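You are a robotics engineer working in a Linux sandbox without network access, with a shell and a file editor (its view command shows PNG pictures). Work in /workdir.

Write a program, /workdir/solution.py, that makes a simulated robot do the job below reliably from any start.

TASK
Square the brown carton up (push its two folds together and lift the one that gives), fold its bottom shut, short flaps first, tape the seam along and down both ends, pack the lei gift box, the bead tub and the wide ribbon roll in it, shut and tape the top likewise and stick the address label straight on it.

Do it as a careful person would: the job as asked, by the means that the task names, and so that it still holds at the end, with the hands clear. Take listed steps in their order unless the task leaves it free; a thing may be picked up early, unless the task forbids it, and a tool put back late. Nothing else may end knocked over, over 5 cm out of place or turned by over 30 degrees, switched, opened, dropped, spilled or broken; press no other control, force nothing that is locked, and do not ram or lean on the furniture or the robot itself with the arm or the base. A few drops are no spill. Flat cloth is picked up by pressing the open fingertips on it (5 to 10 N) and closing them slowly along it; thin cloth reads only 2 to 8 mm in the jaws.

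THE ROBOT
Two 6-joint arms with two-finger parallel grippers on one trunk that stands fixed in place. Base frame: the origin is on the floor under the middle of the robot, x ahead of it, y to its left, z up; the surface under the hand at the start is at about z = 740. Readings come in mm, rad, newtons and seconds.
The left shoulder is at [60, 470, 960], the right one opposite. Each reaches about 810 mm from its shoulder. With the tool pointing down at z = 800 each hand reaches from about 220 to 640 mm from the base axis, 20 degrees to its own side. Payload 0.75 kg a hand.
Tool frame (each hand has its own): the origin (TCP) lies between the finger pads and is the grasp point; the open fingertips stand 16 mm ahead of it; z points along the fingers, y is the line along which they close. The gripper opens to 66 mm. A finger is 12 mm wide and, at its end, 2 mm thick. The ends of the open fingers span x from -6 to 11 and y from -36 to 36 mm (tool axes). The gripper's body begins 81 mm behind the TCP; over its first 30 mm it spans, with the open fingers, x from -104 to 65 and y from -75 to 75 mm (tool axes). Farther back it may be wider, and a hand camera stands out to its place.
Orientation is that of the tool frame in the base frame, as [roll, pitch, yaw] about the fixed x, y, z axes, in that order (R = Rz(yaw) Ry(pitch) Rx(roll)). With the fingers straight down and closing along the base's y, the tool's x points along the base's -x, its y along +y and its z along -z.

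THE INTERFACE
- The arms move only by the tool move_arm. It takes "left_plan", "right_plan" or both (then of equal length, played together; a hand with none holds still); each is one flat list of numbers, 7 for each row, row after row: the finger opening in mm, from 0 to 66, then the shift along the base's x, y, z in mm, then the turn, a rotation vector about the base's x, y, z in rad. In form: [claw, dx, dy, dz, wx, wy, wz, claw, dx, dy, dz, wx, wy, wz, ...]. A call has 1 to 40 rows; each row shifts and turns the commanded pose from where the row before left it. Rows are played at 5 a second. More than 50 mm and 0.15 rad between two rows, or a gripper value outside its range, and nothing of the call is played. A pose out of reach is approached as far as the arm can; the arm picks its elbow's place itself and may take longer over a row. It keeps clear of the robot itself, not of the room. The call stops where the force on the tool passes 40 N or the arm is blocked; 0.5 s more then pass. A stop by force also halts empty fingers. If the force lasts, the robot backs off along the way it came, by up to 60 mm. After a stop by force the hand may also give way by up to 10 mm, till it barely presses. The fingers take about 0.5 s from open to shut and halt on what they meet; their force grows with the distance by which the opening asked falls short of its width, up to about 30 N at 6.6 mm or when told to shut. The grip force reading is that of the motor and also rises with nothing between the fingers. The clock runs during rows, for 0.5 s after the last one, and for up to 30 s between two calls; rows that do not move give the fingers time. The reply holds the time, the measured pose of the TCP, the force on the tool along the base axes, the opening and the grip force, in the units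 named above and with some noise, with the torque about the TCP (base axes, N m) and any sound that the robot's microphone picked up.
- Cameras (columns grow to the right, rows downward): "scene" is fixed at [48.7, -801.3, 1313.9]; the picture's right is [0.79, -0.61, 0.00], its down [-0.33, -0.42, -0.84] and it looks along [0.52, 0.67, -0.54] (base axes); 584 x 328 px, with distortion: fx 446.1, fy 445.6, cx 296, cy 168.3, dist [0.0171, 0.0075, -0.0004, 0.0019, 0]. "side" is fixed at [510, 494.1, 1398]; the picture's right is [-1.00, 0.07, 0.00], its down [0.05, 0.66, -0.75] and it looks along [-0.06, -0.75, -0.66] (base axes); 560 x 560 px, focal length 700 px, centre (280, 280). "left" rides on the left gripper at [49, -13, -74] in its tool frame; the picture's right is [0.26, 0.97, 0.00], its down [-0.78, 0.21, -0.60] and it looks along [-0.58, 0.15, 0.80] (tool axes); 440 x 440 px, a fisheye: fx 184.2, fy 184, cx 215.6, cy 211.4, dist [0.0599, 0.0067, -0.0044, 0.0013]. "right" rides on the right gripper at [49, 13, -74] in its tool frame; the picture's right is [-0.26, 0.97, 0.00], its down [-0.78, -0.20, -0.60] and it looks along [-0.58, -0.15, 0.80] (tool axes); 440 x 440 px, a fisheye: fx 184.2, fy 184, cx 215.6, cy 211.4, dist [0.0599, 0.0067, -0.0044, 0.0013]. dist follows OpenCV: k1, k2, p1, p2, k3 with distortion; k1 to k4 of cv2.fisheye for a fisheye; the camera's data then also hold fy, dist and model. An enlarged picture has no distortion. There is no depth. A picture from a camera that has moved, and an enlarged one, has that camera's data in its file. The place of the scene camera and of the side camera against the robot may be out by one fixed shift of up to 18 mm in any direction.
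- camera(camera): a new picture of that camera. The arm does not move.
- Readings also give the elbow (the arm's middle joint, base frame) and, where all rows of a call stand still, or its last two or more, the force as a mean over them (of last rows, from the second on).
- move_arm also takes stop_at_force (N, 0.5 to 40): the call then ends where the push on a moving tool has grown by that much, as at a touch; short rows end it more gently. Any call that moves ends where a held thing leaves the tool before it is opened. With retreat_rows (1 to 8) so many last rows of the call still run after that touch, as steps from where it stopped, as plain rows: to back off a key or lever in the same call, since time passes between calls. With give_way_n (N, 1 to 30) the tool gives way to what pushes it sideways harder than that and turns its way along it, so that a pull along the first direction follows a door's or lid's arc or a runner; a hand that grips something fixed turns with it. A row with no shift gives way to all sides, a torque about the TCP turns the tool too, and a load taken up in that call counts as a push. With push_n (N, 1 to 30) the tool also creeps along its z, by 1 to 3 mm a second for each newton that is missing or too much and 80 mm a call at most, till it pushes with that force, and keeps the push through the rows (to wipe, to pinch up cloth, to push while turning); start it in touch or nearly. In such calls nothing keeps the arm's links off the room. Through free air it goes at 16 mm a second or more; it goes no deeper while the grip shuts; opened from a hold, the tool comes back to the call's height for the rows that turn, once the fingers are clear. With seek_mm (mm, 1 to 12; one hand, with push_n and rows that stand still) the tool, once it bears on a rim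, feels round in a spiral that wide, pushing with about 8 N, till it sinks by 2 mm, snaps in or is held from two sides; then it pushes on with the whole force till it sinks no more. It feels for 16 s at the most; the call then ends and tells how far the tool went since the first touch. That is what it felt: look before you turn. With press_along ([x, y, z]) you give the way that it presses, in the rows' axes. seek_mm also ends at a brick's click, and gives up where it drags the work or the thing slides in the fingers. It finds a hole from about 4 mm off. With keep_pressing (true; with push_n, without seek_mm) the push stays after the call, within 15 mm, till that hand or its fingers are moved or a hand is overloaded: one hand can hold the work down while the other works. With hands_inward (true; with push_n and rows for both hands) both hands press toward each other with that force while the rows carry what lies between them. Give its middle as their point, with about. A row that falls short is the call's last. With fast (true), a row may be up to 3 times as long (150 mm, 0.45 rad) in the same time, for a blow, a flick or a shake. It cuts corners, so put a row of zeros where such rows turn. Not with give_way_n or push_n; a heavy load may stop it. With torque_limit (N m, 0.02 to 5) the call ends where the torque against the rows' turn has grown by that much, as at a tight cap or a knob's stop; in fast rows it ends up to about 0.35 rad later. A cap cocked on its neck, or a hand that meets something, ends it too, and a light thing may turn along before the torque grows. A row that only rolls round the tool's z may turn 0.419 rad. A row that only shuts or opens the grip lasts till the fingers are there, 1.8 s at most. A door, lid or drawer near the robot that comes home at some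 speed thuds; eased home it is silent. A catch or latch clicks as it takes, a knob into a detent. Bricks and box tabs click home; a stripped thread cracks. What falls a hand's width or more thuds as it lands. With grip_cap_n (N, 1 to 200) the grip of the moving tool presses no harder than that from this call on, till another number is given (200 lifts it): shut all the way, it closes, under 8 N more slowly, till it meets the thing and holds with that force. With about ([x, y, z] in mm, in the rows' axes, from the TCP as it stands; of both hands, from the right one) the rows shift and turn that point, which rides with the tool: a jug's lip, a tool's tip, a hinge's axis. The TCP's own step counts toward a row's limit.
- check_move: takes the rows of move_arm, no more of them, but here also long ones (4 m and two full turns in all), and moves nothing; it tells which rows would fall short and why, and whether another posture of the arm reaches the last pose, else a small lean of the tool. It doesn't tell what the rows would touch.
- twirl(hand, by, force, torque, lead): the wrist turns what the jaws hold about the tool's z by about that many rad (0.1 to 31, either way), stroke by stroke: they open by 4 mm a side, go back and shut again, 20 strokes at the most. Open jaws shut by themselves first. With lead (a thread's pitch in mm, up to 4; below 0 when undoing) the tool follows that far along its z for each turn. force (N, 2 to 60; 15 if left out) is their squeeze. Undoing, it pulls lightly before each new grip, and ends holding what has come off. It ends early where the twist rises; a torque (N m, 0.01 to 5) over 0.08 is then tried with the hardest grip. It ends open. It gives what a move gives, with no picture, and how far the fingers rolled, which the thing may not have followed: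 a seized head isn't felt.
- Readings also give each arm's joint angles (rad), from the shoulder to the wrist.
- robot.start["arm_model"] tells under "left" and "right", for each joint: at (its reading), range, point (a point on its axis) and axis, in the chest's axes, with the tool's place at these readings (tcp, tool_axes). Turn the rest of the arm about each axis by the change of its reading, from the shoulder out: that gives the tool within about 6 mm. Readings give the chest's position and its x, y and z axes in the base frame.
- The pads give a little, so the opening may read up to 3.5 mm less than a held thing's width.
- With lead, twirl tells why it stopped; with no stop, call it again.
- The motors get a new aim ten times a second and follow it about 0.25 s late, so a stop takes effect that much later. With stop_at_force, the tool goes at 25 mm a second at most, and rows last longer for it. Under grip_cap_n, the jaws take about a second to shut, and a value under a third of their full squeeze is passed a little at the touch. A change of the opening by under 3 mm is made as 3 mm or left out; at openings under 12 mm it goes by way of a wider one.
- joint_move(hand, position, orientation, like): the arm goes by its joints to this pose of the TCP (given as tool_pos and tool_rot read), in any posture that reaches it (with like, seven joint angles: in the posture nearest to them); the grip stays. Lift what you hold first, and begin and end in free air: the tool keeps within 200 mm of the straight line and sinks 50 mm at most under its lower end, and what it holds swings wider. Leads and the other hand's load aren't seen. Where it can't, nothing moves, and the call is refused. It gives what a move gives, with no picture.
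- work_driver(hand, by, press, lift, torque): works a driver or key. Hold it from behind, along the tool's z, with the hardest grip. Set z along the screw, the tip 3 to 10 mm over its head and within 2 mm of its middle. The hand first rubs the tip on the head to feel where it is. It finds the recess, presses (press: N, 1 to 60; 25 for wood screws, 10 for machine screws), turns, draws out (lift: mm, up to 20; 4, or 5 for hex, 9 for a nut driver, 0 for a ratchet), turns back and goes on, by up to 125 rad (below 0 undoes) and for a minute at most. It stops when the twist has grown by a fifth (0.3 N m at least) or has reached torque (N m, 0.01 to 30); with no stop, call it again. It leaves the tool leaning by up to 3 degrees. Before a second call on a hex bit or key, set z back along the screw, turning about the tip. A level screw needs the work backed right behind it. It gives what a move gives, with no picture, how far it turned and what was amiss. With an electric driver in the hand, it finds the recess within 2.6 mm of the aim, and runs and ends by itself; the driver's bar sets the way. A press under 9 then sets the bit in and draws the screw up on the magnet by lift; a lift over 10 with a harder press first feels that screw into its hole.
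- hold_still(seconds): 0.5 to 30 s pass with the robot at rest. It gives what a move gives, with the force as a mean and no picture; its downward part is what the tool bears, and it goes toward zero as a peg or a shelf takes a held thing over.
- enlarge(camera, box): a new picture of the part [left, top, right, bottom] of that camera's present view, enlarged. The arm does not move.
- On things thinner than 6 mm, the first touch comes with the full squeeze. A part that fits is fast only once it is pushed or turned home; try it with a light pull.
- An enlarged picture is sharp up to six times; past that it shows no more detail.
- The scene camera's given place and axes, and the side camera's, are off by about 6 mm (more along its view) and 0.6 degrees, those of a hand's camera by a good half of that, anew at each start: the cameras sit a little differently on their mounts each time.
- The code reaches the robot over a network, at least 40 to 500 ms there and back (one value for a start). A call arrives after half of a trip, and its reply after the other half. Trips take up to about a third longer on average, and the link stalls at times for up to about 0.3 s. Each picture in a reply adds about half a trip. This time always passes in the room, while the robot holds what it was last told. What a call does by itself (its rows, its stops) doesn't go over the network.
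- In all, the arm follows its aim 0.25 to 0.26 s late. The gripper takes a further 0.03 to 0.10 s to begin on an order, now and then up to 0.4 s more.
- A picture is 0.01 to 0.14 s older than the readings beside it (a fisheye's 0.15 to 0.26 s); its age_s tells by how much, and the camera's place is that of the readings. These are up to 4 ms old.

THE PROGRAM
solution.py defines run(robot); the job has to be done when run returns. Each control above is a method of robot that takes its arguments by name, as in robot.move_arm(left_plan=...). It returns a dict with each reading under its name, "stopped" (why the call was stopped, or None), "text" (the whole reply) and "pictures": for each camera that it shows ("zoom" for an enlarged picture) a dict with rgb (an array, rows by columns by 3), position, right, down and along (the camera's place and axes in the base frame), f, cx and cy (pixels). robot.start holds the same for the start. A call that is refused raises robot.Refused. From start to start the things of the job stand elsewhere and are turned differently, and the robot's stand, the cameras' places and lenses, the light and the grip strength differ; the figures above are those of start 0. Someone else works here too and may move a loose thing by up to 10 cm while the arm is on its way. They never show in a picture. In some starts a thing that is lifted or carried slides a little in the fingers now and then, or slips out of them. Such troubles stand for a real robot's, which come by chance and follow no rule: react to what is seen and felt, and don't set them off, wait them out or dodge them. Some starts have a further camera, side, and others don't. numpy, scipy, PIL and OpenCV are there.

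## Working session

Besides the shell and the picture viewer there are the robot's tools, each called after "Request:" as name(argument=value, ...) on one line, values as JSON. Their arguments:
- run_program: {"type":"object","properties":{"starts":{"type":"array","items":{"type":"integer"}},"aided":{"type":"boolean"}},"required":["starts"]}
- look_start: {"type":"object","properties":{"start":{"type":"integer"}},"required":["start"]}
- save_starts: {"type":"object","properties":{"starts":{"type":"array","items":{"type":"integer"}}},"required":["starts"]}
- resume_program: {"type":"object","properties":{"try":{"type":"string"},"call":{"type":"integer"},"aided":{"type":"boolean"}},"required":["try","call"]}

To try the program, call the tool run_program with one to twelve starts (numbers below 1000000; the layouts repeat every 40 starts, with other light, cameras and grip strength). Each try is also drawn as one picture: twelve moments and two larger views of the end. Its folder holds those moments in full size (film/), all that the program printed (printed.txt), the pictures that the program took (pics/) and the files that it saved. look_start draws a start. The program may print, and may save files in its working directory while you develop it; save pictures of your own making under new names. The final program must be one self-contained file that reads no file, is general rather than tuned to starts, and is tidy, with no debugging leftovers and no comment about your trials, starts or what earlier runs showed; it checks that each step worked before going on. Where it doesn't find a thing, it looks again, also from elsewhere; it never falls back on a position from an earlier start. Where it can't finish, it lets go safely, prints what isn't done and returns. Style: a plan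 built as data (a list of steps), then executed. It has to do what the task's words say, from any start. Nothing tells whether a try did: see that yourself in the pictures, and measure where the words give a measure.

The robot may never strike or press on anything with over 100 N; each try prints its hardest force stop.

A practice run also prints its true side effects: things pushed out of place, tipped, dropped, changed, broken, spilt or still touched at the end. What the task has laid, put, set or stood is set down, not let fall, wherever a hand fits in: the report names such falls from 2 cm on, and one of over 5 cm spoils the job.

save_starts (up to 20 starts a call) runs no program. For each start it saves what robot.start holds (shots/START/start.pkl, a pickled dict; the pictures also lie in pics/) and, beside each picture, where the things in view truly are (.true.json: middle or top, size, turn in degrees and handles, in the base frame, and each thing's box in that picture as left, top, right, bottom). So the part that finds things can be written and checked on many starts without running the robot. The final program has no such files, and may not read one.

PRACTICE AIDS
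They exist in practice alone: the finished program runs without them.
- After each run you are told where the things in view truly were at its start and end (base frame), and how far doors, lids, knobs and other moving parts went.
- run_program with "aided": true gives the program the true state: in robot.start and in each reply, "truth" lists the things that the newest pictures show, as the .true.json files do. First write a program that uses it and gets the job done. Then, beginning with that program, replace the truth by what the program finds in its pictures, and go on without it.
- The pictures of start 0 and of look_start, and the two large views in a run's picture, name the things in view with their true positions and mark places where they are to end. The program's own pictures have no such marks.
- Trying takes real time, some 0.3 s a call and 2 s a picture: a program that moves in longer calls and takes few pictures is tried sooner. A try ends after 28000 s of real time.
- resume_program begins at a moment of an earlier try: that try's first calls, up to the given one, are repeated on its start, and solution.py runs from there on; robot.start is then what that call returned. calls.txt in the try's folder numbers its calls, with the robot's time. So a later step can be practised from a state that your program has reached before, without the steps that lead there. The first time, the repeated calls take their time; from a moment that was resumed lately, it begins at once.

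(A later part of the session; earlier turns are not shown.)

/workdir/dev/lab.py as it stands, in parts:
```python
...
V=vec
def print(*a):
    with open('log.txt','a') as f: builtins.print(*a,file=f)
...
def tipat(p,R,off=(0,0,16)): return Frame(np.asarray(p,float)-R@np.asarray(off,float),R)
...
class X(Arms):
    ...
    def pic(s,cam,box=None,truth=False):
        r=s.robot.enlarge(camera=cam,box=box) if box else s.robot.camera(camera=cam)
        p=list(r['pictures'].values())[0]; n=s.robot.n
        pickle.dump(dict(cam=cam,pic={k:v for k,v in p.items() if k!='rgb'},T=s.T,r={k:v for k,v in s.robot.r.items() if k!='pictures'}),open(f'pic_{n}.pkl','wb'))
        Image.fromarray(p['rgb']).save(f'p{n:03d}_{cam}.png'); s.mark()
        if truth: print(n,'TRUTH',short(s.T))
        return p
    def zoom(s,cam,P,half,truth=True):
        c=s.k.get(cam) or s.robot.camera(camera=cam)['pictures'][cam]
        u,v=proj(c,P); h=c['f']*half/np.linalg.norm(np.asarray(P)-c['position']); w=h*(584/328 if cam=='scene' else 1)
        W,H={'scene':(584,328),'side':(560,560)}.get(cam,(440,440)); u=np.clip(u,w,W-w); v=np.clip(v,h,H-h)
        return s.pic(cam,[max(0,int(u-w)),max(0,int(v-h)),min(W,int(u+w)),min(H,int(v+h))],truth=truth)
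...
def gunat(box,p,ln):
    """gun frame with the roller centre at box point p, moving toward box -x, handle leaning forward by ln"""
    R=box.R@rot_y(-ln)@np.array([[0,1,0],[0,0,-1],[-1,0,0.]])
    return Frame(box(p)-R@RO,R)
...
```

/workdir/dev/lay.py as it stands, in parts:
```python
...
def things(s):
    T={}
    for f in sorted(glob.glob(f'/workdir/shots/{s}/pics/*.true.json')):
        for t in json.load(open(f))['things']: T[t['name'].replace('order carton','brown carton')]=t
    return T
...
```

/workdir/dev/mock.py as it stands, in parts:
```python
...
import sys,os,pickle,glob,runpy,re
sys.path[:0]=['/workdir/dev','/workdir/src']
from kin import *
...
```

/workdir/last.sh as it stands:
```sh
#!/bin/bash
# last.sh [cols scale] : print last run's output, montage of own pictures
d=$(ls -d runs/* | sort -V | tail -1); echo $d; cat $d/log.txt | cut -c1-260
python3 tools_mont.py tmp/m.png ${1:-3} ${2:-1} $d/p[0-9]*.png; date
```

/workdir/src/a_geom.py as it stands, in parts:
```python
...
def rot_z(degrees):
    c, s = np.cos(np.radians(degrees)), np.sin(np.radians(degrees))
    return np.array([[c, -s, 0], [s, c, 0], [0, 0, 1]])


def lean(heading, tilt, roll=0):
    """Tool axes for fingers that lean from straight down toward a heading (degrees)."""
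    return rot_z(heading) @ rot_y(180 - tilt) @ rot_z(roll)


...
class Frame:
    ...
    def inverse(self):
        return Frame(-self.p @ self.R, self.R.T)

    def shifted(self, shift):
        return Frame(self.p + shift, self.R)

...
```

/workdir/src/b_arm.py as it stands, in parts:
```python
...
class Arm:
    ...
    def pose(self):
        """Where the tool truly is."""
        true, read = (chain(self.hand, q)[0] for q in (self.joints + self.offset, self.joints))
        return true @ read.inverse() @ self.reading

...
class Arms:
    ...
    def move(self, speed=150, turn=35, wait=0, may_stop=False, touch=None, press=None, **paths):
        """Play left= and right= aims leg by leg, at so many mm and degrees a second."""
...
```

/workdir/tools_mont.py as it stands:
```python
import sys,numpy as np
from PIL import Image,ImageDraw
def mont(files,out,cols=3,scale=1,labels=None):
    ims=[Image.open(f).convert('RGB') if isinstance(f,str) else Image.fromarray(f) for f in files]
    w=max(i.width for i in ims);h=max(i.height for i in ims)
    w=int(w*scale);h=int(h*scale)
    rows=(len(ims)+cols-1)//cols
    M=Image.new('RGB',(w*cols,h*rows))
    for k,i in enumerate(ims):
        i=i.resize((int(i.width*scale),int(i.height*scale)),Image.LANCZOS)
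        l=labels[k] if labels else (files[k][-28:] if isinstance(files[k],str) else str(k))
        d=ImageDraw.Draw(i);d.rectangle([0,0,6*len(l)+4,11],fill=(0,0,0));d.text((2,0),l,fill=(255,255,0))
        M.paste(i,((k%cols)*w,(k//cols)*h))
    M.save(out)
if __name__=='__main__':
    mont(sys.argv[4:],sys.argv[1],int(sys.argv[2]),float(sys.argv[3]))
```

View /workdir/tmp/m.png

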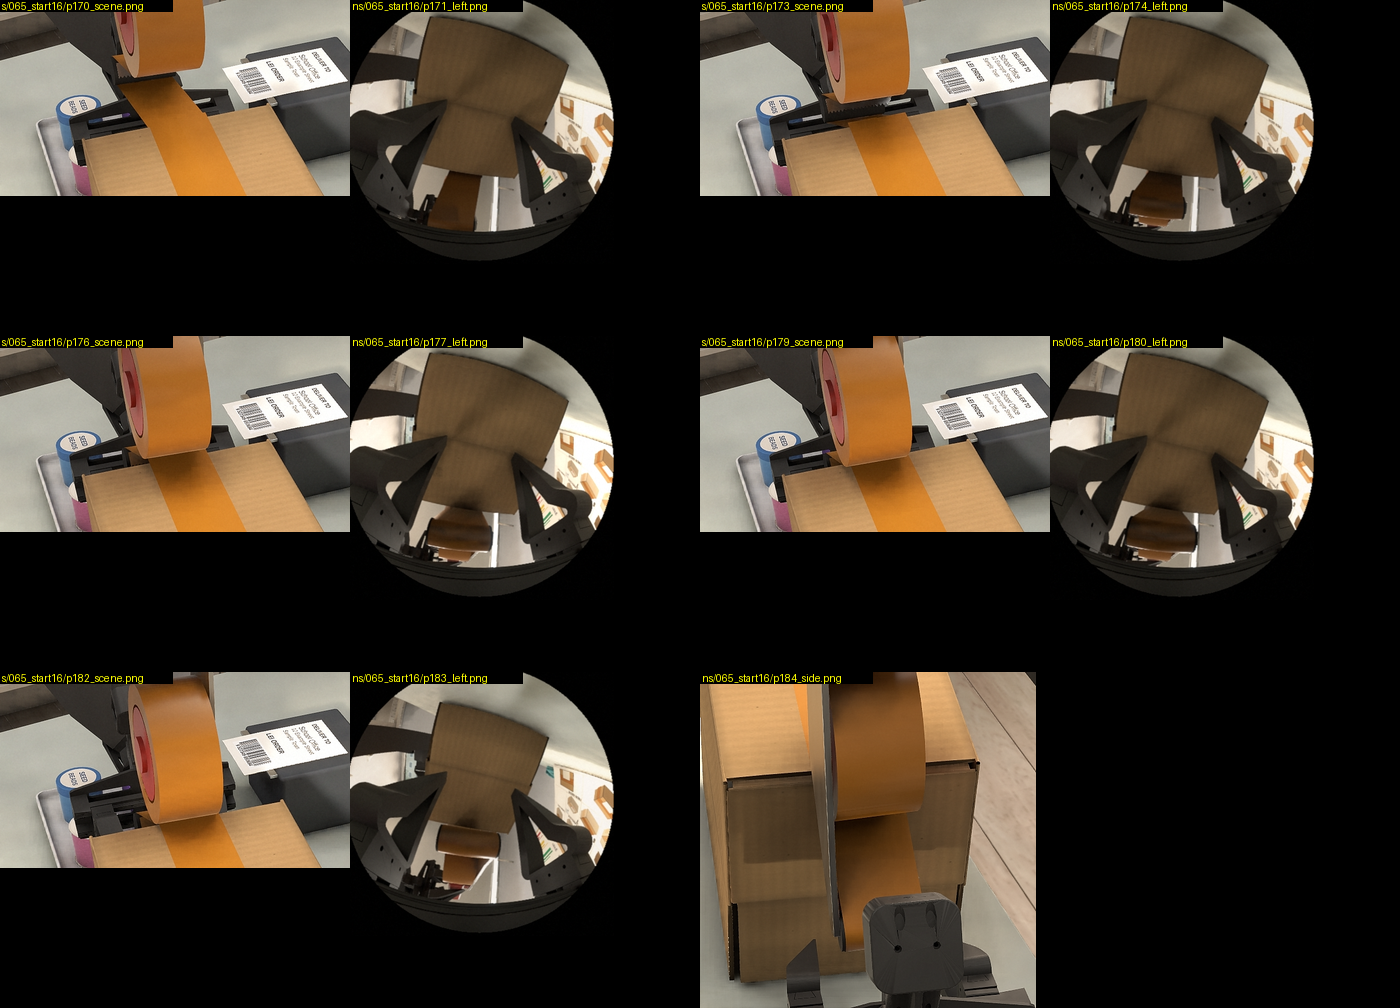

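```bash
cd /workdir && cat > solution.py <<'E'
import sys; sys.path.insert(0,'/workdir/dev')
from lab import *
@guarded
def run(robot):
    x=X(robot,('065_start16',184)); L=x['left']; R=x['right']; x.quiet=True
    B=x.k['B']; H=x.k['H']
    def rep(): print(x.robot.n,'R',B.inverse()(R.pose(R.contact)),R.force,x.robot.r['right_torque'])
    def at(p,ln,F=(0,0,0)): return Aim(gunat(B,p,ln)@H.inverse(),0,B.R@V(*F))
    x.move(right=[at((-140,0,60),0),at((-110,0,105),0)],speed=25,wait=2); rep(); x.zoom('side',B(-80,0,50),90); x.zoom('scene',B(-80,0,70),70)
    print(x.robot.r['text'][-600:])
E
python3 dev/mock.py 16
```

```text
mock ok
```

Request:
resume_program(try="065_start16", call=184, aided=true)

```text
start 16: the program ran to its end; ended at 433 s after 3 calls; force stops 0; side effects: order gun is still touched; picture: runs/066_start16/film.png
truly, at the start (base frame, mm): brown carton middle [479.0, -87.0, 742.0], turned -92.0 degrees; lei gift box middle [495.0, 193.0, 763.0], turned -97.0 degrees; brown carton inside top [434.0, -86.0, 818.0], turned -92.0 degrees; bead tub middle [427.0, 246.0, 767.0], turned -99.0 degrees; wide ribbon roll middle [414.0, 165.0, 764.0], turned -109.0 degrees; address label middle [626.0, 151.0, 815.0], turned -99.0 degrees; order tray middle [455.0, 199.0, 746.0], turned -99.0 degrees; brown carton front bottom flap middle [390.0, -84.0, 742.0], turned to 0.0 degrees (shut 90.0, open 0.0); brown carton back bottom flap middle [386.0, -234.0, 751.0], turned to 0.0 degrees (shut 90.0, open 0.0); brown carton left bottom flap middle [395.0, -49.0, 748.0], turned to 0.0 degrees (shut 90.0, open 0.0); brown carton right bottom flap middle [388.0, -269.0, 744.0], turned to -0.0 degrees (shut 90.0, open 0.0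); brown carton back wall middle [474.0, -237.0, 751.0], turned to 178.0 degrees (shut 90.0, open 0.0); brown carton left wall middle [480.0, -52.0, 748.0], turned to 2.0 degrees (shut 90.0, open 0.0); brown carton right wall middle [473.0, -272.0, 744.0], turned to 2.0 degrees (shut 90.0, open 0.0); label feeder middle [651.0, 146.0, 777.0], turned -99.0 degrees; brown carton left top flap middle [565.0, -54.0, 748.0], turned to 0.0 degrees (shut 90.0, open 0.0)
truly, at the end (base frame, mm): brown carton middle [329.0, -154.0, 866.0], turned -102.0 degrees; lei gift box middle [495.0, 193.0, 763.0], turned -97.0 degrees; brown carton inside top [404.0, -170.0, 911.0], turned -102.0 degrees; bead tub middle [427.0, 246.0, 767.0], turned -99.0 degrees; wide ribbon roll middle [414.0, 165.0, 764.0], turned -109.0 degrees; address label middle [626.0, 151.0, 815.0], turned -99.0 degrees; brown carton left wall middle [427.0, -61.0, 866.0], turned to 89.5 degrees (shut 90.0, open 0.0); brown carton left top flap middle [427.0, -61.0, 782.0], turned to -0.0 degrees (shut 90.0, open 0.0); red tape gun middle [426.0, -63.0, 1105.0], turned 179.0 degrees; brown carton left bottom flap middle [419.0, -98.0, 913.0], turned to 90.0 degrees (shut 90.0, open 0.0); brown carton front top flap middle [330.0, -154.0, 778.0], turned to 1.1 degrees (shut 90.0, open 0.0); brown carton back wall middle [479.0, -186.0, 866.0], turned to 90.5 degrees (shut 90.0, open 0.0); brown carton front bottom flap middle [366.0, -162.0, 917.0], turned to 90.3 degrees (shut 90.0, open 0.0); brown carton back top flap middle [480.0, -186.0, 778.0], turned to -0.5 degrees (shut 90.0, open 0.0); brown carton back bottom flap middle [442.0, -179.0, 917.0], turned to 90.3 degrees (shut 90.0, open 0.0);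 order tray middle [455.0, 199.0, 746.0], turned -99.0 degrees
truly, parts that move: brown carton front bottom flap turns from 90 (shut) to 0 (open) degrees: 0 at the start, 0 to 90.3 on the way, 90.3 at the end; brown carton back bottom flap turns from 90 (shut) to 0 (open) degrees: 0 at the start, 0 to 90.3 on the way, 90.3 at the end; brown carton left bottom flap turns from 90 (shut) to 0 (open) degrees: 0 at the start, 0 to 90.1 on the way, 90 at the end; brown carton right bottom flap turns from 90 (shut) to 0 (open) degrees: -0 at the start, -0 to 90.1 on the way, 90 at the end; brown carton back wall turns from 90 (shut) to 0 (open) degrees: 178 at the start, 90.5 to 178 on the way, 90.5 at the end; brown carton left wall turns from 90 (shut) to 0 (open) degrees: 2 at the start, 2 to 89.5 on the way, 89.5 at the end; brown carton right wall turns from 90 (shut) to 0 (open) degrees: 2 at the start, 2 to 2 on the way, 2 at the end; brown carton left top flap turns from 90 (shut) to 0 (open) degrees: 0 at the start, 0 to 0 on the way, -0 at the end
```

```bash
cd /workdir && ./last.sh 2 1 | head -4
```

```text
runs/066_start16
185 R [-108.9   -0.5   98.6] [ 2.2  4.1 -4.2] [0.08, -0.13, 0.06]
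186 TRUTH Bb=90.3 Bf=90.3 Bl=90 wl=89.5 carton[329, -154, 866] y-102 t90
187 TRUTH Bb=90.3 Bf=90.3 Bl=90 wl=89.5 carton[329, -154, 866] y-102 t90
```

View /workdir/tmp/m.png

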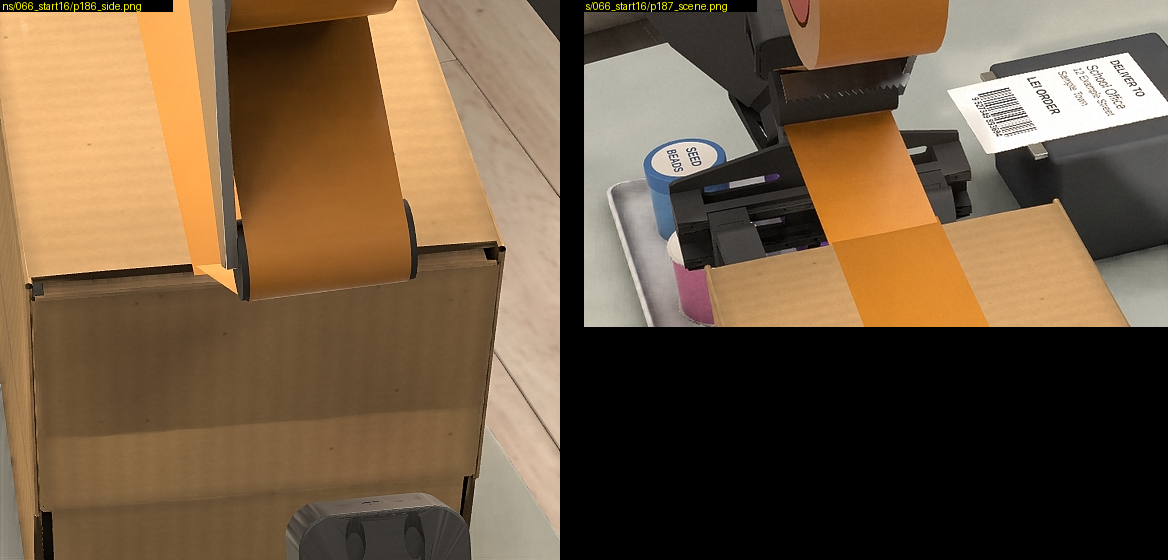

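```bash
cd /workdir; cat > solution.py <<'E'
import sys; sys.path.insert(0,'/workdir/dev')
from lab import *
@guarded
def run(robot):
    x=X(robot,('064_start16',164)); L=x['left']; R=x['right']; x.quiet=True
    B=x.k['B']; H=x.k['H']
    def rep(): print(x.robot.n,'R',B.inverse()(R.pose(R.contact)),R.force,x.robot.r['right_torque'])
    def look(): rep(); x.pic('left',[90,230,290,400],truth=True)
    def at(p,ln,F=(0,0,0)): return Aim(gunat(B,p,ln)@H.inverse(),0,B.R@V(*F))
    Rl=lean(B.yaw,80,0)
    x.move(left=[L.aim.pose.shifted(20*UP),tipat(B(-150,0,70),L.aim.pose.R)],speed=80); x.move(left=[tipat(B(-140,0,-40),Rl)]); x.move(left=tipat(B(-115,0,-40),Rl),speed=30)
    x.move(right=[at((-10,3,65),0,(-1,0,-5)),at((-100,3,65),0,(-1,0,-5))],speed=25); look()
    x.move(right=[at((-120,3,66),0,(-1,0,0)),at((-138,3,50),0,(-1,0,0))],speed=25); look()
    for z in (35,22,10):
        x.move(right=[at((-140,3,z),0,(-0.5,0,-3))],speed=25,wait=2); look()
    x.move(right=[at((-140,0,60),0),at((-130,0,90),0)],speed=25,wait=2); rep(); x.zoom('side',B(-110,0,50),90); x.zoom('scene',B(-110,0,70),70)
E
python3 dev/mock.py 16
```

```text
mock ok
```

Request:
resume_program(try="064_start16", call=164, aided=true)

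```text
start 16: the program ran to its end; ended at 428 s after 16 calls; force stops 0; side effects: order gun is still touched; picture: runs/067_start16/film.png
truly, at the start (base frame, mm): brown carton middle [479.0, -87.0, 742.0], turned -92.0 degrees; lei gift box middle [495.0, 193.0, 763.0], turned -97.0 degrees; brown carton inside top [434.0, -86.0, 818.0], turned -92.0 degrees; bead tub middle [427.0, 246.0, 767.0], turned -99.0 degrees; wide ribbon roll middle [414.0, 165.0, 764.0], turned -109.0 degrees; address label middle [626.0, 151.0, 815.0], turned -99.0 degrees; order tray middle [455.0, 199.0, 746.0], turned -99.0 degrees; brown carton front bottom flap middle [390.0, -84.0, 742.0], turned to 0.0 degrees (shut 90.0, open 0.0); brown carton back bottom flap middle [386.0, -234.0, 751.0], turned to 0.0 degrees (shut 90.0, open 0.0); brown carton left bottom flap middle [395.0, -49.0, 748.0], turned to 0.0 degrees (shut 90.0, open 0.0); brown carton right bottom flap middle [388.0, -269.0, 744.0], turned to -0.0 degrees (shut 90.0, open 0.0); brown carton back wall middle [474.0, -237.0, 751.0], turned to 178.0 degrees (shut 90.0, open 0.0); brown carton left wall middle [480.0, -52.0, 748.0], turned to 2.0 degrees (shut 90.0, open 0.0); brown carton right wall middle [473.0, -272.0, 744.0], turned to 2.0 degrees (shut 90.0, open 0.0); label feeder middle [651.0, 146.0, 777.0], turned -99.0 degrees; brown carton left top flap middle [565.0, -54.0, 748.0], turned to 0.0 degrees (shut 90.0, open 0.0)
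truly, at the end (base frame, mm): brown carton middle [337.0, -119.0, 866.0], turned -101.0 degrees; lei gift box middle [495.0, 193.0, 763.0], turned -97.0 degrees; brown carton inside top [412.0, -134.0, 911.0], turned -101.0 degrees; bead tub middle [427.0, 246.0, 767.0], turned -99.0 degrees; wide ribbon roll middle [414.0, 165.0, 764.0], turned -109.0 degrees; address label middle [626.0, 151.0, 815.0], turned -99.0 degrees; brown carton left wall middle [434.0, -25.0, 866.0], turned to 89.5 degrees (shut 90.0, open 0.0); brown carton left top flap middle [434.0, -25.0, 782.0], turned to -0.0 degrees (shut 90.0, open 0.0); red tape gun middle [429.0, -42.0, 1090.0], turned 173.0 degrees; brown carton left bottom flap middle [426.0, -63.0, 913.0], turned to 90.0 degrees (shut 90.0, open 0.0); brown carton front top flap middle [337.0, -119.0, 778.0], turned to 1.0 degrees (shut 90.0, open 0.0); brown carton back wall middle [487.0, -150.0, 866.0], turned to 90.5 degrees (shut 90.0, open 0.0); brown carton back top flap middle [487.0, -151.0, 778.0], turned to -0.4 degrees (shut 90.0, open 0.0); brown carton front bottom flap middle [374.0, -127.0, 917.0], turned to 90.3 degrees (shut 90.0, open 0.0); brown carton back bottom flap middle [450.0, -143.0, 917.0], turned to 90.3 degrees (shut 90.0, open 0.0); order tray middle [455.0, 199.0, 746.0], turned -99.0 degrees
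truly, parts that move: brown carton front bottom flap turns from 90 (shut) to 0 (open) degrees: 0 at the start, 0 to 90.3 on the way, 90.3 at the end; brown carton back bottom flap turns from 90 (shut) to 0 (open) degrees: 0 at the start, 0 to 90.3 on the way, 90.3 at the end; brown carton left bottom flap turns from 90 (shut) to 0 (open) degrees: 0 at the start, 0 to 90.1 on the way, 90 at the end; brown carton right bottom flap turns from 90 (shut) to 0 (open) degrees: -0 at the start, -0 to 90.1 on the way, 90 at the end; brown carton back wall turns from 90 (shut) to 0 (open) degrees: 178 at the start, 90.5 to 178 on the way, 90.5 at the end; brown carton left wall turns from 90 (shut) to 0 (open) degrees: 2 at the start, 2 to 89.5 on the way, 89.5 at the end; brown carton right wall turns from 90 (shut) to 0 (open) degrees: 2 at the start, 2 to 2 on the way, 2 at the end; brown carton left top flap turns from 90 (shut) to 0 (open) degrees: 0 at the start, 0 to 0 on the way, -0 at the end
```

```bash
cd /workdir && ./last.sh 4 0.65
```

```text
runs/067_start16
168 R [-100.7    5.7   67. ] [-2.1 -5.3  1.9] [0.23, -0.07, 0.04]
169 TRUTH Bb=90.3 Bf=90.3 Bl=90 wl=89.5 carton[339, -111, 866] y-101 t90
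170 R [-143.1    1.1   51.5] [-3.2 -7.9 -7.1] [0.15, -0.03, 0.08]
171 TRUTH Bb=90.3 Bf=90.3 Bl=90 wl=89.5 carton[339, -111, 866] y-101 t90
172 R [-140.2   -0.1   25.6] [ 1.   2.1 -2.7] [0.07, -0.02, -0.03]
173 TRUTH Bb=90.3 Bf=90.3 Bl=90 wl=89.5 carton[339, -111, 866] y-101 t90
174 R [-143.7    1.7   22.2] [4.  9.2 0.7] [0.22, -0.07, 0.0]
175 TRUTH Bb=90.3 Bf=90.3 Bl=90 wl=89.5 carton[339, -112, 866] y-101 t90
176 R [-148.7    2.6   21. ] [3.7 8.4 3.9] [0.34, -0.11, -0.04]
177 TRUTH Bb=90.3 Bf=90.3 Bl=90 wl=89.5 carton[339, -112, 866] y-101 t90
178 R [-130.6   -1.8   84.5] [ 0.5  0.5 -3. ] [0.05, 0.03, -0.06]
179 TRUTH Bb=90.3 Bf=90.3 Bl=90 wl=89.5 carton[337, -119, 866] y-101 t90
180 TRUTH Bb=90.3 Bf=90.3 Bl=90 wl=89.5 carton[337, -119, 866] y-101 t90
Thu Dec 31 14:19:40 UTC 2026
```

View /workdir/tmp/m.png

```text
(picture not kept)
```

```bash
cd /workdir; cat > solution.py <<'E'
import sys; sys.path.insert(0,'/workdir/dev')
from lab import *
@guarded
def run(robot):
    x=X(robot,('059_start16',135)); L=x['left']; R=x['right']; x.quiet=True
    B=x.k['B']; H=x.k['H']; R.contact=H(RO); R.load=3; R.load_at=H(35,0,0); R.trim*=0
    def rep(): print(x.robot.n,'R',B.inverse()(R.pose(R.contact)),R.force,x.robot.r['right_torque'],R.width)
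    def at(p,ln,F=(0,0,0)): return Aim(gunat(B,p,ln)@H.inverse(),0,B.R@V(*F))
    x.move(left=Aim(push=(0,0,-16)))
    for ln,F in ((-32,3),(-32,4.5),(-32,6),(-34,8)):
        x.move(right=at((145,0,10),ln)); rep(); x.move(right=at((124,0,10),ln,(-F,0,0)),speed=20,wait=3); rep()
        x.move(right=at((124,0,30),ln,(-F,0,0)),speed=20,wait=2); rep()
        x.move(right=[at((135,0,35),ln),at((135,0,70),10)],speed=40); x.zoom('scene',B(120,0,30),90)
E
python3 dev/mock.py 16
```

```text
call 152 right {'sing'} [ 15. -38. 151. -53.   6. -83.]
call 153 right {'sing'} [ 24. -35. 149. -76.  10. -51.]
mock ok
```

Request:
resume_program(try="059_start16", call=135, aided=true)

```text
start 16: the program ran to its end; ended at 414 s after 21 calls; force stops 0; side effects: order carton back bottom is still touched; order carton front bottom is still touched; order gun is still touched; picture: runs/068_start16/film.png
truly, at the start (base frame, mm): brown carton middle [479.0, -87.0, 742.0], turned -92.0 degrees; lei gift box middle [495.0, 193.0, 763.0], turned -97.0 degrees; brown carton inside top [434.0, -86.0, 818.0], turned -92.0 degrees; bead tub middle [427.0, 246.0, 767.0], turned -99.0 degrees; wide ribbon roll middle [414.0, 165.0, 764.0], turned -109.0 degrees; address label middle [626.0, 151.0, 815.0], turned -99.0 degrees; order tray middle [455.0, 199.0, 746.0], turned -99.0 degrees; brown carton front bottom flap middle [390.0, -84.0, 742.0], turned to 0.0 degrees (shut 90.0, open 0.0); brown carton back bottom flap middle [386.0, -234.0, 751.0], turned to 0.0 degrees (shut 90.0, open 0.0); brown carton left bottom flap middle [395.0, -49.0, 748.0], turned to 0.0 degrees (shut 90.0, open 0.0); brown carton right bottom flap middle [388.0, -269.0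, 744.0], turned to -0.0 degrees (shut 90.0, open 0.0); brown carton back wall middle [474.0, -237.0, 751.0], turned to 178.0 degrees (shut 90.0, open 0.0); brown carton left wall middle [480.0, -52.0, 748.0], turned to 2.0 degrees (shut 90.0, open 0.0); brown carton right wall middle [473.0, -272.0, 744.0], turned to 2.0 degrees (shut 90.0, open 0.0); label feeder middle [651.0, 146.0, 777.0], turned -99.0 degrees; brown carton left top flap middle [565.0, -54.0, 748.0], turned to 0.0 degrees (shut 90.0, open 0.0)
truly, at the end (base frame, mm): brown carton middle [338.0, -110.0, 866.0], turned -101.0 degrees; lei gift box middle [495.0, 193.0, 763.0], turned -97.0 degrees; brown carton inside top [413.0, -124.0, 911.0], turned -101.0 degrees; bead tub middle [427.0, 246.0, 767.0], turned -99.0 degrees; wide ribbon roll middle [414.0, 165.0, 764.0], turned -109.0 degrees; address label middle [626.0, 151.0, 815.0], turned -99.0 degrees; brown carton left bottom flap middle [427.0, -52.0, 913.0], turned to 90.0 degrees (shut 90.0, open 0.0); brown carton left wall middle [434.0, -15.0, 866.0], turned to 89.4 degrees (shut 90.0, open 0.0); red tape gun middle [385.0, -285.0, 1078.0], turned -91.0 degrees; brown carton front bottom flap middle [375.0, -117.0, 917.0], turned to 90.3 degrees (shut 90.0, open 0.0); brown carton back bottom flap middle [451.0, -132.0, 917.0], turned to 90.3 degrees (shut 90.0, open 0.0); brown carton back wall middle [489.0, -140.0, 866.0], turned to 90.6 degrees (shut 90.0, open 0.0); brown carton left top flap middle [434.0, -15.0, 781.0], turned to -0.0 degrees (shut 90.0, open 0.0); brown carton right bottom flap middle [400.0, -197.0, 913.0], turned to 90.0 degrees (shut 90.0, open 0.0); brown carton front top flap middle [340.0, -110.0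, 778.0], turned to 3.2 degrees (shut 90.0, open 0.0); brown carton back top flap middle [490.0, -140.0, 778.0], turned to -1.3 degrees (shut 90.0, open 0.0)
truly, parts that move: brown carton front bottom flap turns from 90 (shut) to 0 (open) degrees: 0 at the start, 0 to 90.3 on the way, 90.3 at the end; brown carton back bottom flap turns from 90 (shut) to 0 (open) degrees: 0 at the start, 0 to 90.3 on the way, 90.3 at the end; brown carton left bottom flap turns from 90 (shut) to 0 (open) degrees: 0 at the start, 0 to 90 on the way, 90 at the end; brown carton right bottom flap turns from 90 (shut) to 0 (open) degrees: -0 at the start, -0 to 90 on the way, 90 at the end; brown carton back wall turns from 90 (shut) to 0 (open) degrees: 178 at the start, 90.4 to 178 on the way, 90.6 at the end; brown carton left wall turns from 90 (shut) to 0 (open) degrees: 2 at the start, 2 to 89.6 on the way, 89.4 at the end; brown carton right wall turns from 90 (shut) to 0 (open) degrees: 2 at the start, 2 to 2 on the way, 2 at the end; brown carton left top flap turns from 90 (shut) to 0 (open) degrees: 0 at the start, 0 to 0 on the way, -0 at the end
```

```bash
cd /workdir && ./last.sh 4 0.6
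```

```text
runs/068_start16
137 R [145.1   0.5  12.7] [ 2.5  1.1 -3.6] [-0.16, 0.01, 0.0] 21.6
138 R [124.9  -1.   11.7] [-2.9 -5.6 -4.4] [-0.53, 0.11, 0.07] 21.6
139 R [123.1  -2.1  28.6] [ 0.4 -3.6 -6.9] [-0.66, 0.09, 0.04] 21.6
141 TRUTH Bb=90.3 Bf=90.3 Bl=90 Br=90 Tf=2.9 wl=89.5 carton[338, -110, 866] y-101 t90
142 R [145.8   2.   12.6] [ 3.4  0.2 -3. ] [-0.13, 0.03, -0.03] 21.6
143 R [123.   -2.   11.7] [-3.3 -6.5 -4.4] [-0.75, 0.22, 0.05] 21.8
144 R [120.4  -2.8  30.9] [ 0.1 -5.  -6.8] [-0.85, 0.14, 0.05] 22.1
146 TRUTH Bb=90.3 Bf=90.3 Bl=90 Br=90 Tf=3.1 wl=89.4 carton[338, -110, 866] y-101 t90
147 R [146.5   0.8  12.4] [ 2.4  0.9 -3.4] [-0.13, 0.04, 0.0] 21.6
148 R [119.4  -5.1  14.5] [-3.6 -6.8 -4.2] [-1.02, 0.17, -0.04] 22.3
149 R [113.9  -6.6  34.2] [ 0.2 -4.6 -6.8] [-0.99, 0.2, -0.06] 22.7
151 TRUTH Bb=90.3 Bf=90.3 Bl=90 Br=90 Tf=3.2 wl=89.4 carton[338, -110, 866] y-101 t90
152 R [144.9  -1.3  12.7] [ 3.2  0.1 -3. ] [-0.13, 0.07, -0.06] 21.6
153 R [113.7  -9.6  16.6] [-3.2 -8.  -4.3] [-0.93, 0.15, 0.03] 22.9
154 R [108.7  -8.4  38.9] [ 0.6 -5.9 -6.8] [-1.01, 0.14, -0.02] 23.5
156 TRUTH Bb=90.3 Bf=90.3 Bl=90 Br=90 Tf=3.2 wl=89.4 carton[338, -110, 866] y-101 t90
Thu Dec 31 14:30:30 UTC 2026
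```

View /workdir/tmp/m.png

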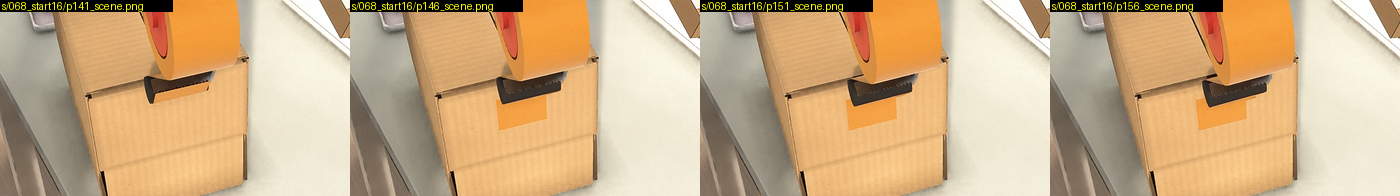

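```bash
cd /workdir; cat dev/top.py dev/lay.py; python3 dev/top.py 0 1 2 3 4 5 6 7 8 9 10 11; python3 -c "
from PIL import Image; print(Image.open('/workdir/tmp/m.png').size)"
```

```text
"""top views of layouts from the start pictures (side+scene on table plane)"""
import sys,pickle,cv2,numpy as np; sys.path[:0]=['/workdir/dev','/workdir/src']
from lab import proj,rot_z
from lay import things
S=0.33
def px(p): return (int((520-p[1])*S),int((860-p[0])*S))
def top(s):
    st=pickle.load(open(f'/workdir/shots/{s}/start.pkl','rb')); v,u=np.mgrid[:int(720*S),:int(1300*S)]; P=np.stack([860-v/S,520-u/S,740+0*u],-1); out=np.zeros(P.shape,np.uint8)
    for cam in ('right','scene','side'):
        c=st['pictures'][cam]; uv=proj(c,P).astype(np.float32); im=cv2.remap(c['rgb'],uv[...,0],uv[...,1],1); m=im.sum(2)>150; out[m]=im[m]
    for n,t in things(s).items():
        if n in('order tray','label feeder'):
            cv2.polylines(out,[np.array([px(np.array(t['centre'])+rot_z(t['yaw'])@(np.array(t['size'])*k/2)) for k in ((1,1,0),(1,-1,0),(-1,-1,0),(-1,1,0))])],True,(255,0,255))
    for x in (200,400,600): cv2.line(out,px((x,520)),px((x,-780)),(0,160,255))
    for y in (-600,-400,-200,0,200,400): cv2.line(out,px((140,y)),px((860,y)),(0,160,255) if y else (255,0,0))
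    cv2.putText(out,str(s),(2,14),0,.5,(255,255,0),2); return out
if __name__=='__main__':
    I=[top(int(a)) for a in sys.argv[1:]]; cv2.imwrite('/workdir/tmp/m.png',np.vstack([np.hstack(I[i:i+3]) for i in range(0,len(I),3)])[...,::-1])
import json,glob,numpy as np
def things(s):
    T={}
    for f in sorted(glob.glob(f'/workdir/shots/{s}/pics/*.true.json')):
        for t in json.load(open(f))['things']: T[t['name'].replace('order carton','brown carton')]=t
    return T
if __name__=='__main__':
  names=set()
  for s in range(40):
    T=things(s); o=f'{s:2d} '; names|=set(T)
    for n in ('brown carton','order tray','address label','red tape gun'):
        t=T.get(n); o+=(f"{n[-5:]}({t['centre'][0]:.0f},{t['centre'][1]:.0f},{t['yaw']:.0f}) " if t else '- ')
    c=T.get('brown carton',{}).get('centre',[0,0])
    print(o,'dL %.0f dR %.0f'%(np.hypot(c[0]-60,c[1]-470),np.hypot(c[0]-60,c[1]+470)),'S' if glob.glob(f'/workdir/shots/{s}/pics/*side.png') else '')
  print(names)
(1287, 948)
```

View /workdir/tmp/m.png

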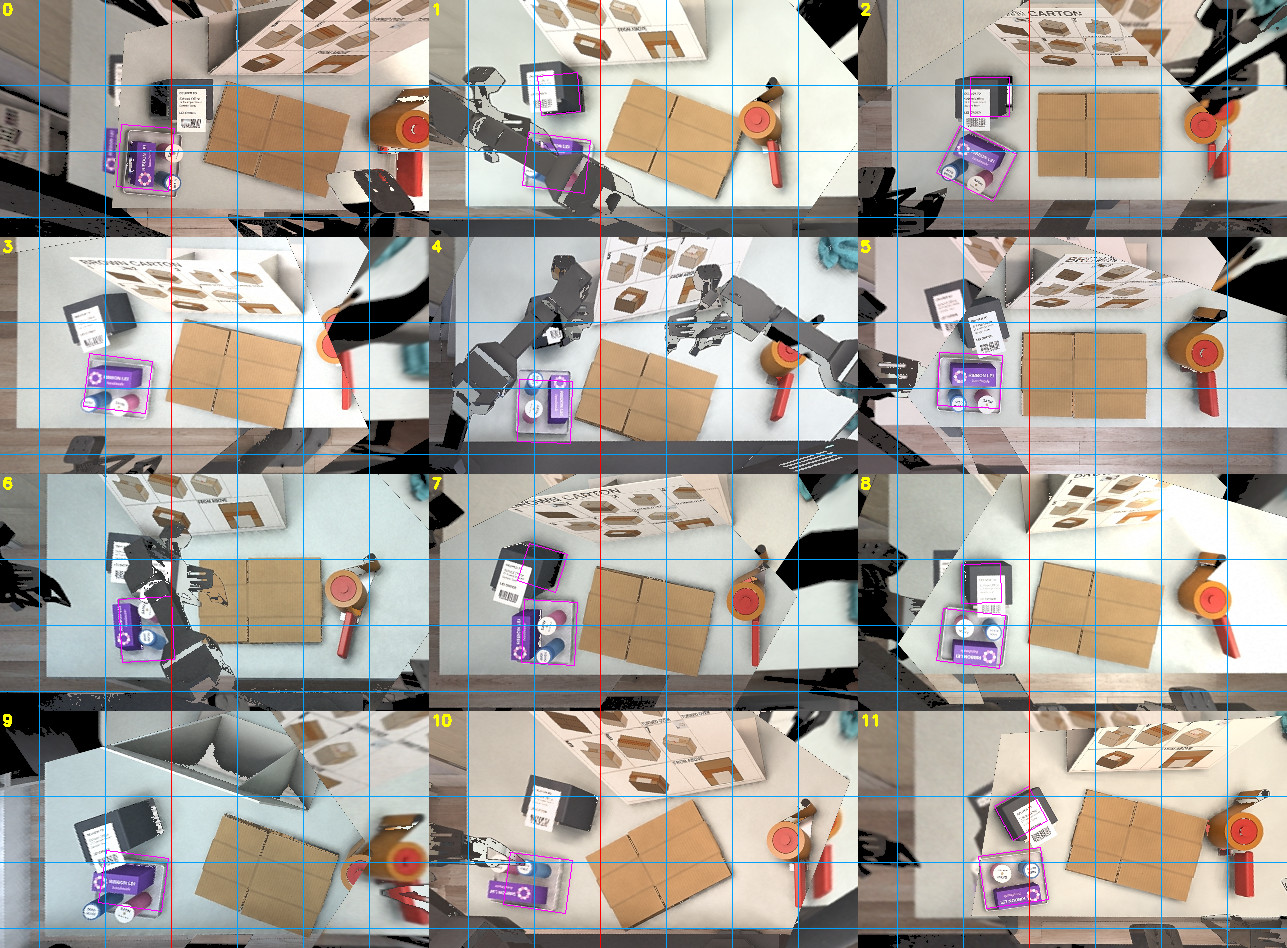

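```bash
cd /workdir && cat > tmp/t1.py <<'E'
import sys; sys.path[:0]=['dev','src']
from lay import *; from a_geom import *
for s in range(40):
    T=things(s); o=f'{s:2d} '
    for n in ('brown carton','order tray','address label','red tape gun'):
        t=T.get(n); o+=(f"{n[-3:]}({t['centre'][0]:.0f},{t['centre'][1]:.0f},{t['yaw']:.0f})" if t else '- ')
        if t and n=='order tray': o+='r%.0f'%min((t['centre']+rot_z(t['yaw'])@(np.array(t['size'])*(a,b,0)/2))[1] for a in(1,-1) for b in(1,-1))
        o+=' '
    print(o,'S' if glob.glob(f'/workdir/shots/{s}/pics/*side.png') else '')
E
python3 tmp/t1.py
```

```text
 0 ton(479,-214,-106) ray(382,80,-5)r-8 bel(539,20,-90) -   S
 1 -  ray(366,134,-97)r30 bel(549,123,-85) -   S
 2 ton(445,-125,-90) ray(364,162,-117)r41 bel(539,120,-90) -   S
 3 -  ray(415,163,-97)r59 bel(605,178,-73) -   S
 4 ton(368,-68,-109) ray(331,168,178)r85 bel(526,146,-77) -   S
 5 ton(457,-86,-90) ray(425,181,-93)r82 bel(596,155,-74) -   S
 6 ton(473,-192,-89) ray(389,75,3)r-10 bel(549,78,-95) -   S
 7 -  ray(380,155,-3)r70 bel(551,183,-107) -   S
 8 ton(440,-115,-101) ray(362,177,83)r73 bel(503,145,-89) -   S
 9 ton(404,-215,-110) ray(346,115,-98)r10 bel(508,86,-72) -   S
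10 ton(349,-134,-63) ray(340,190,82)r85 bel(524,61,-104) -   S
11 ton(483,-246,-105) ray(354,49,98)r-56 bel(528,13,-60) -   S
12 ton(455,-181,-99) -  bel(634,91,-86) -   S
13 ton(448,-236,-68) ray(413,114,92)r16 bel(562,-22,-98) -   S
14 ton(399,-140,-97) ray(396,114,-177)r29 bel(584,51,-98) -   S
15 ton(503,-167,-112) ray(416,149,-88)r51 bel(589,95,-80) -   S
16 ton(479,-87,-92) ray(455,199,-99)r93 bel(626,151,-99) -   S
17 ton(445,-125,-90) -  bel(539,120,-90) -   S
18 ton(451,-68,-71) ray(385,287,114)r168 bel(572,158,-72) -   S
19 ton(438,-157,-106) ray(366,120,-105)r8 bel(546,106,-53) -   S
20 ton(377,-53,-80) ray(344,282,8)r190 bel(502,163,-86) -   S
21 ton(460,-125,-82) ray(383,130,-28)r15 bel(570,138,-104) -   S
22 -  ray(383,111,-175)r23 bel(560,62,-70) -   S
23 ton(385,-146,-84) ray(346,124,-93)r25 bel(514,70,-77) -   S
24 -  ray(359,156,70)r39 bel(569,97,-70) -   S
25 ton(460,-145,-130) ray(371,135,-79)r26 bel(546,100,-88) -   S
26 ton(388,-34,-79) ray(373,291,-77)r180 bel(552,188,-97) -   S
27 ton(371,-58,-95) ray(330,257,169)r160 bel(531,171,-62) -   S
28 ton(410,-123,-89) -  bel(546,129,-59) -   S
29 ton(428,-55,-65) ray(364,223,178)r140 bel(520,204,-83) -   S
30 -  ray(426,107,-168)r9 bel(611,129,-67) -   S
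31 -  ray(352,187,77)r76 bel(555,121,-71) -   S
32 ton(403,-147,-89) ray(377,159,-106)r46 bel(555,154,-100) -   S
33 ton(398,-125,-65) ray(370,173,-74)r60 bel(537,118,-89) -   S
34 ton(498,-142,-99) ray(373,107,-98)r2 bel(549,131,-112) -   S
35 ton(391,-14,-101) ray(374,254,71)r138 bel(554,129,-71) -   S
36 ton(450,-159,-124) ray(394,215,107)r101 bel(577,149,-101) -   S
37 ton(450,-117,-90) ray(375,248,89)r152 bel(535,173,-70) -   S
38 ton(445,-133,-71) ray(371,207,-95)r105 bel(546,133,-70) -   S
39 ton(430,-216,-105) ray(340,87,79)r-22 bel(489,20,-90) -   S
```

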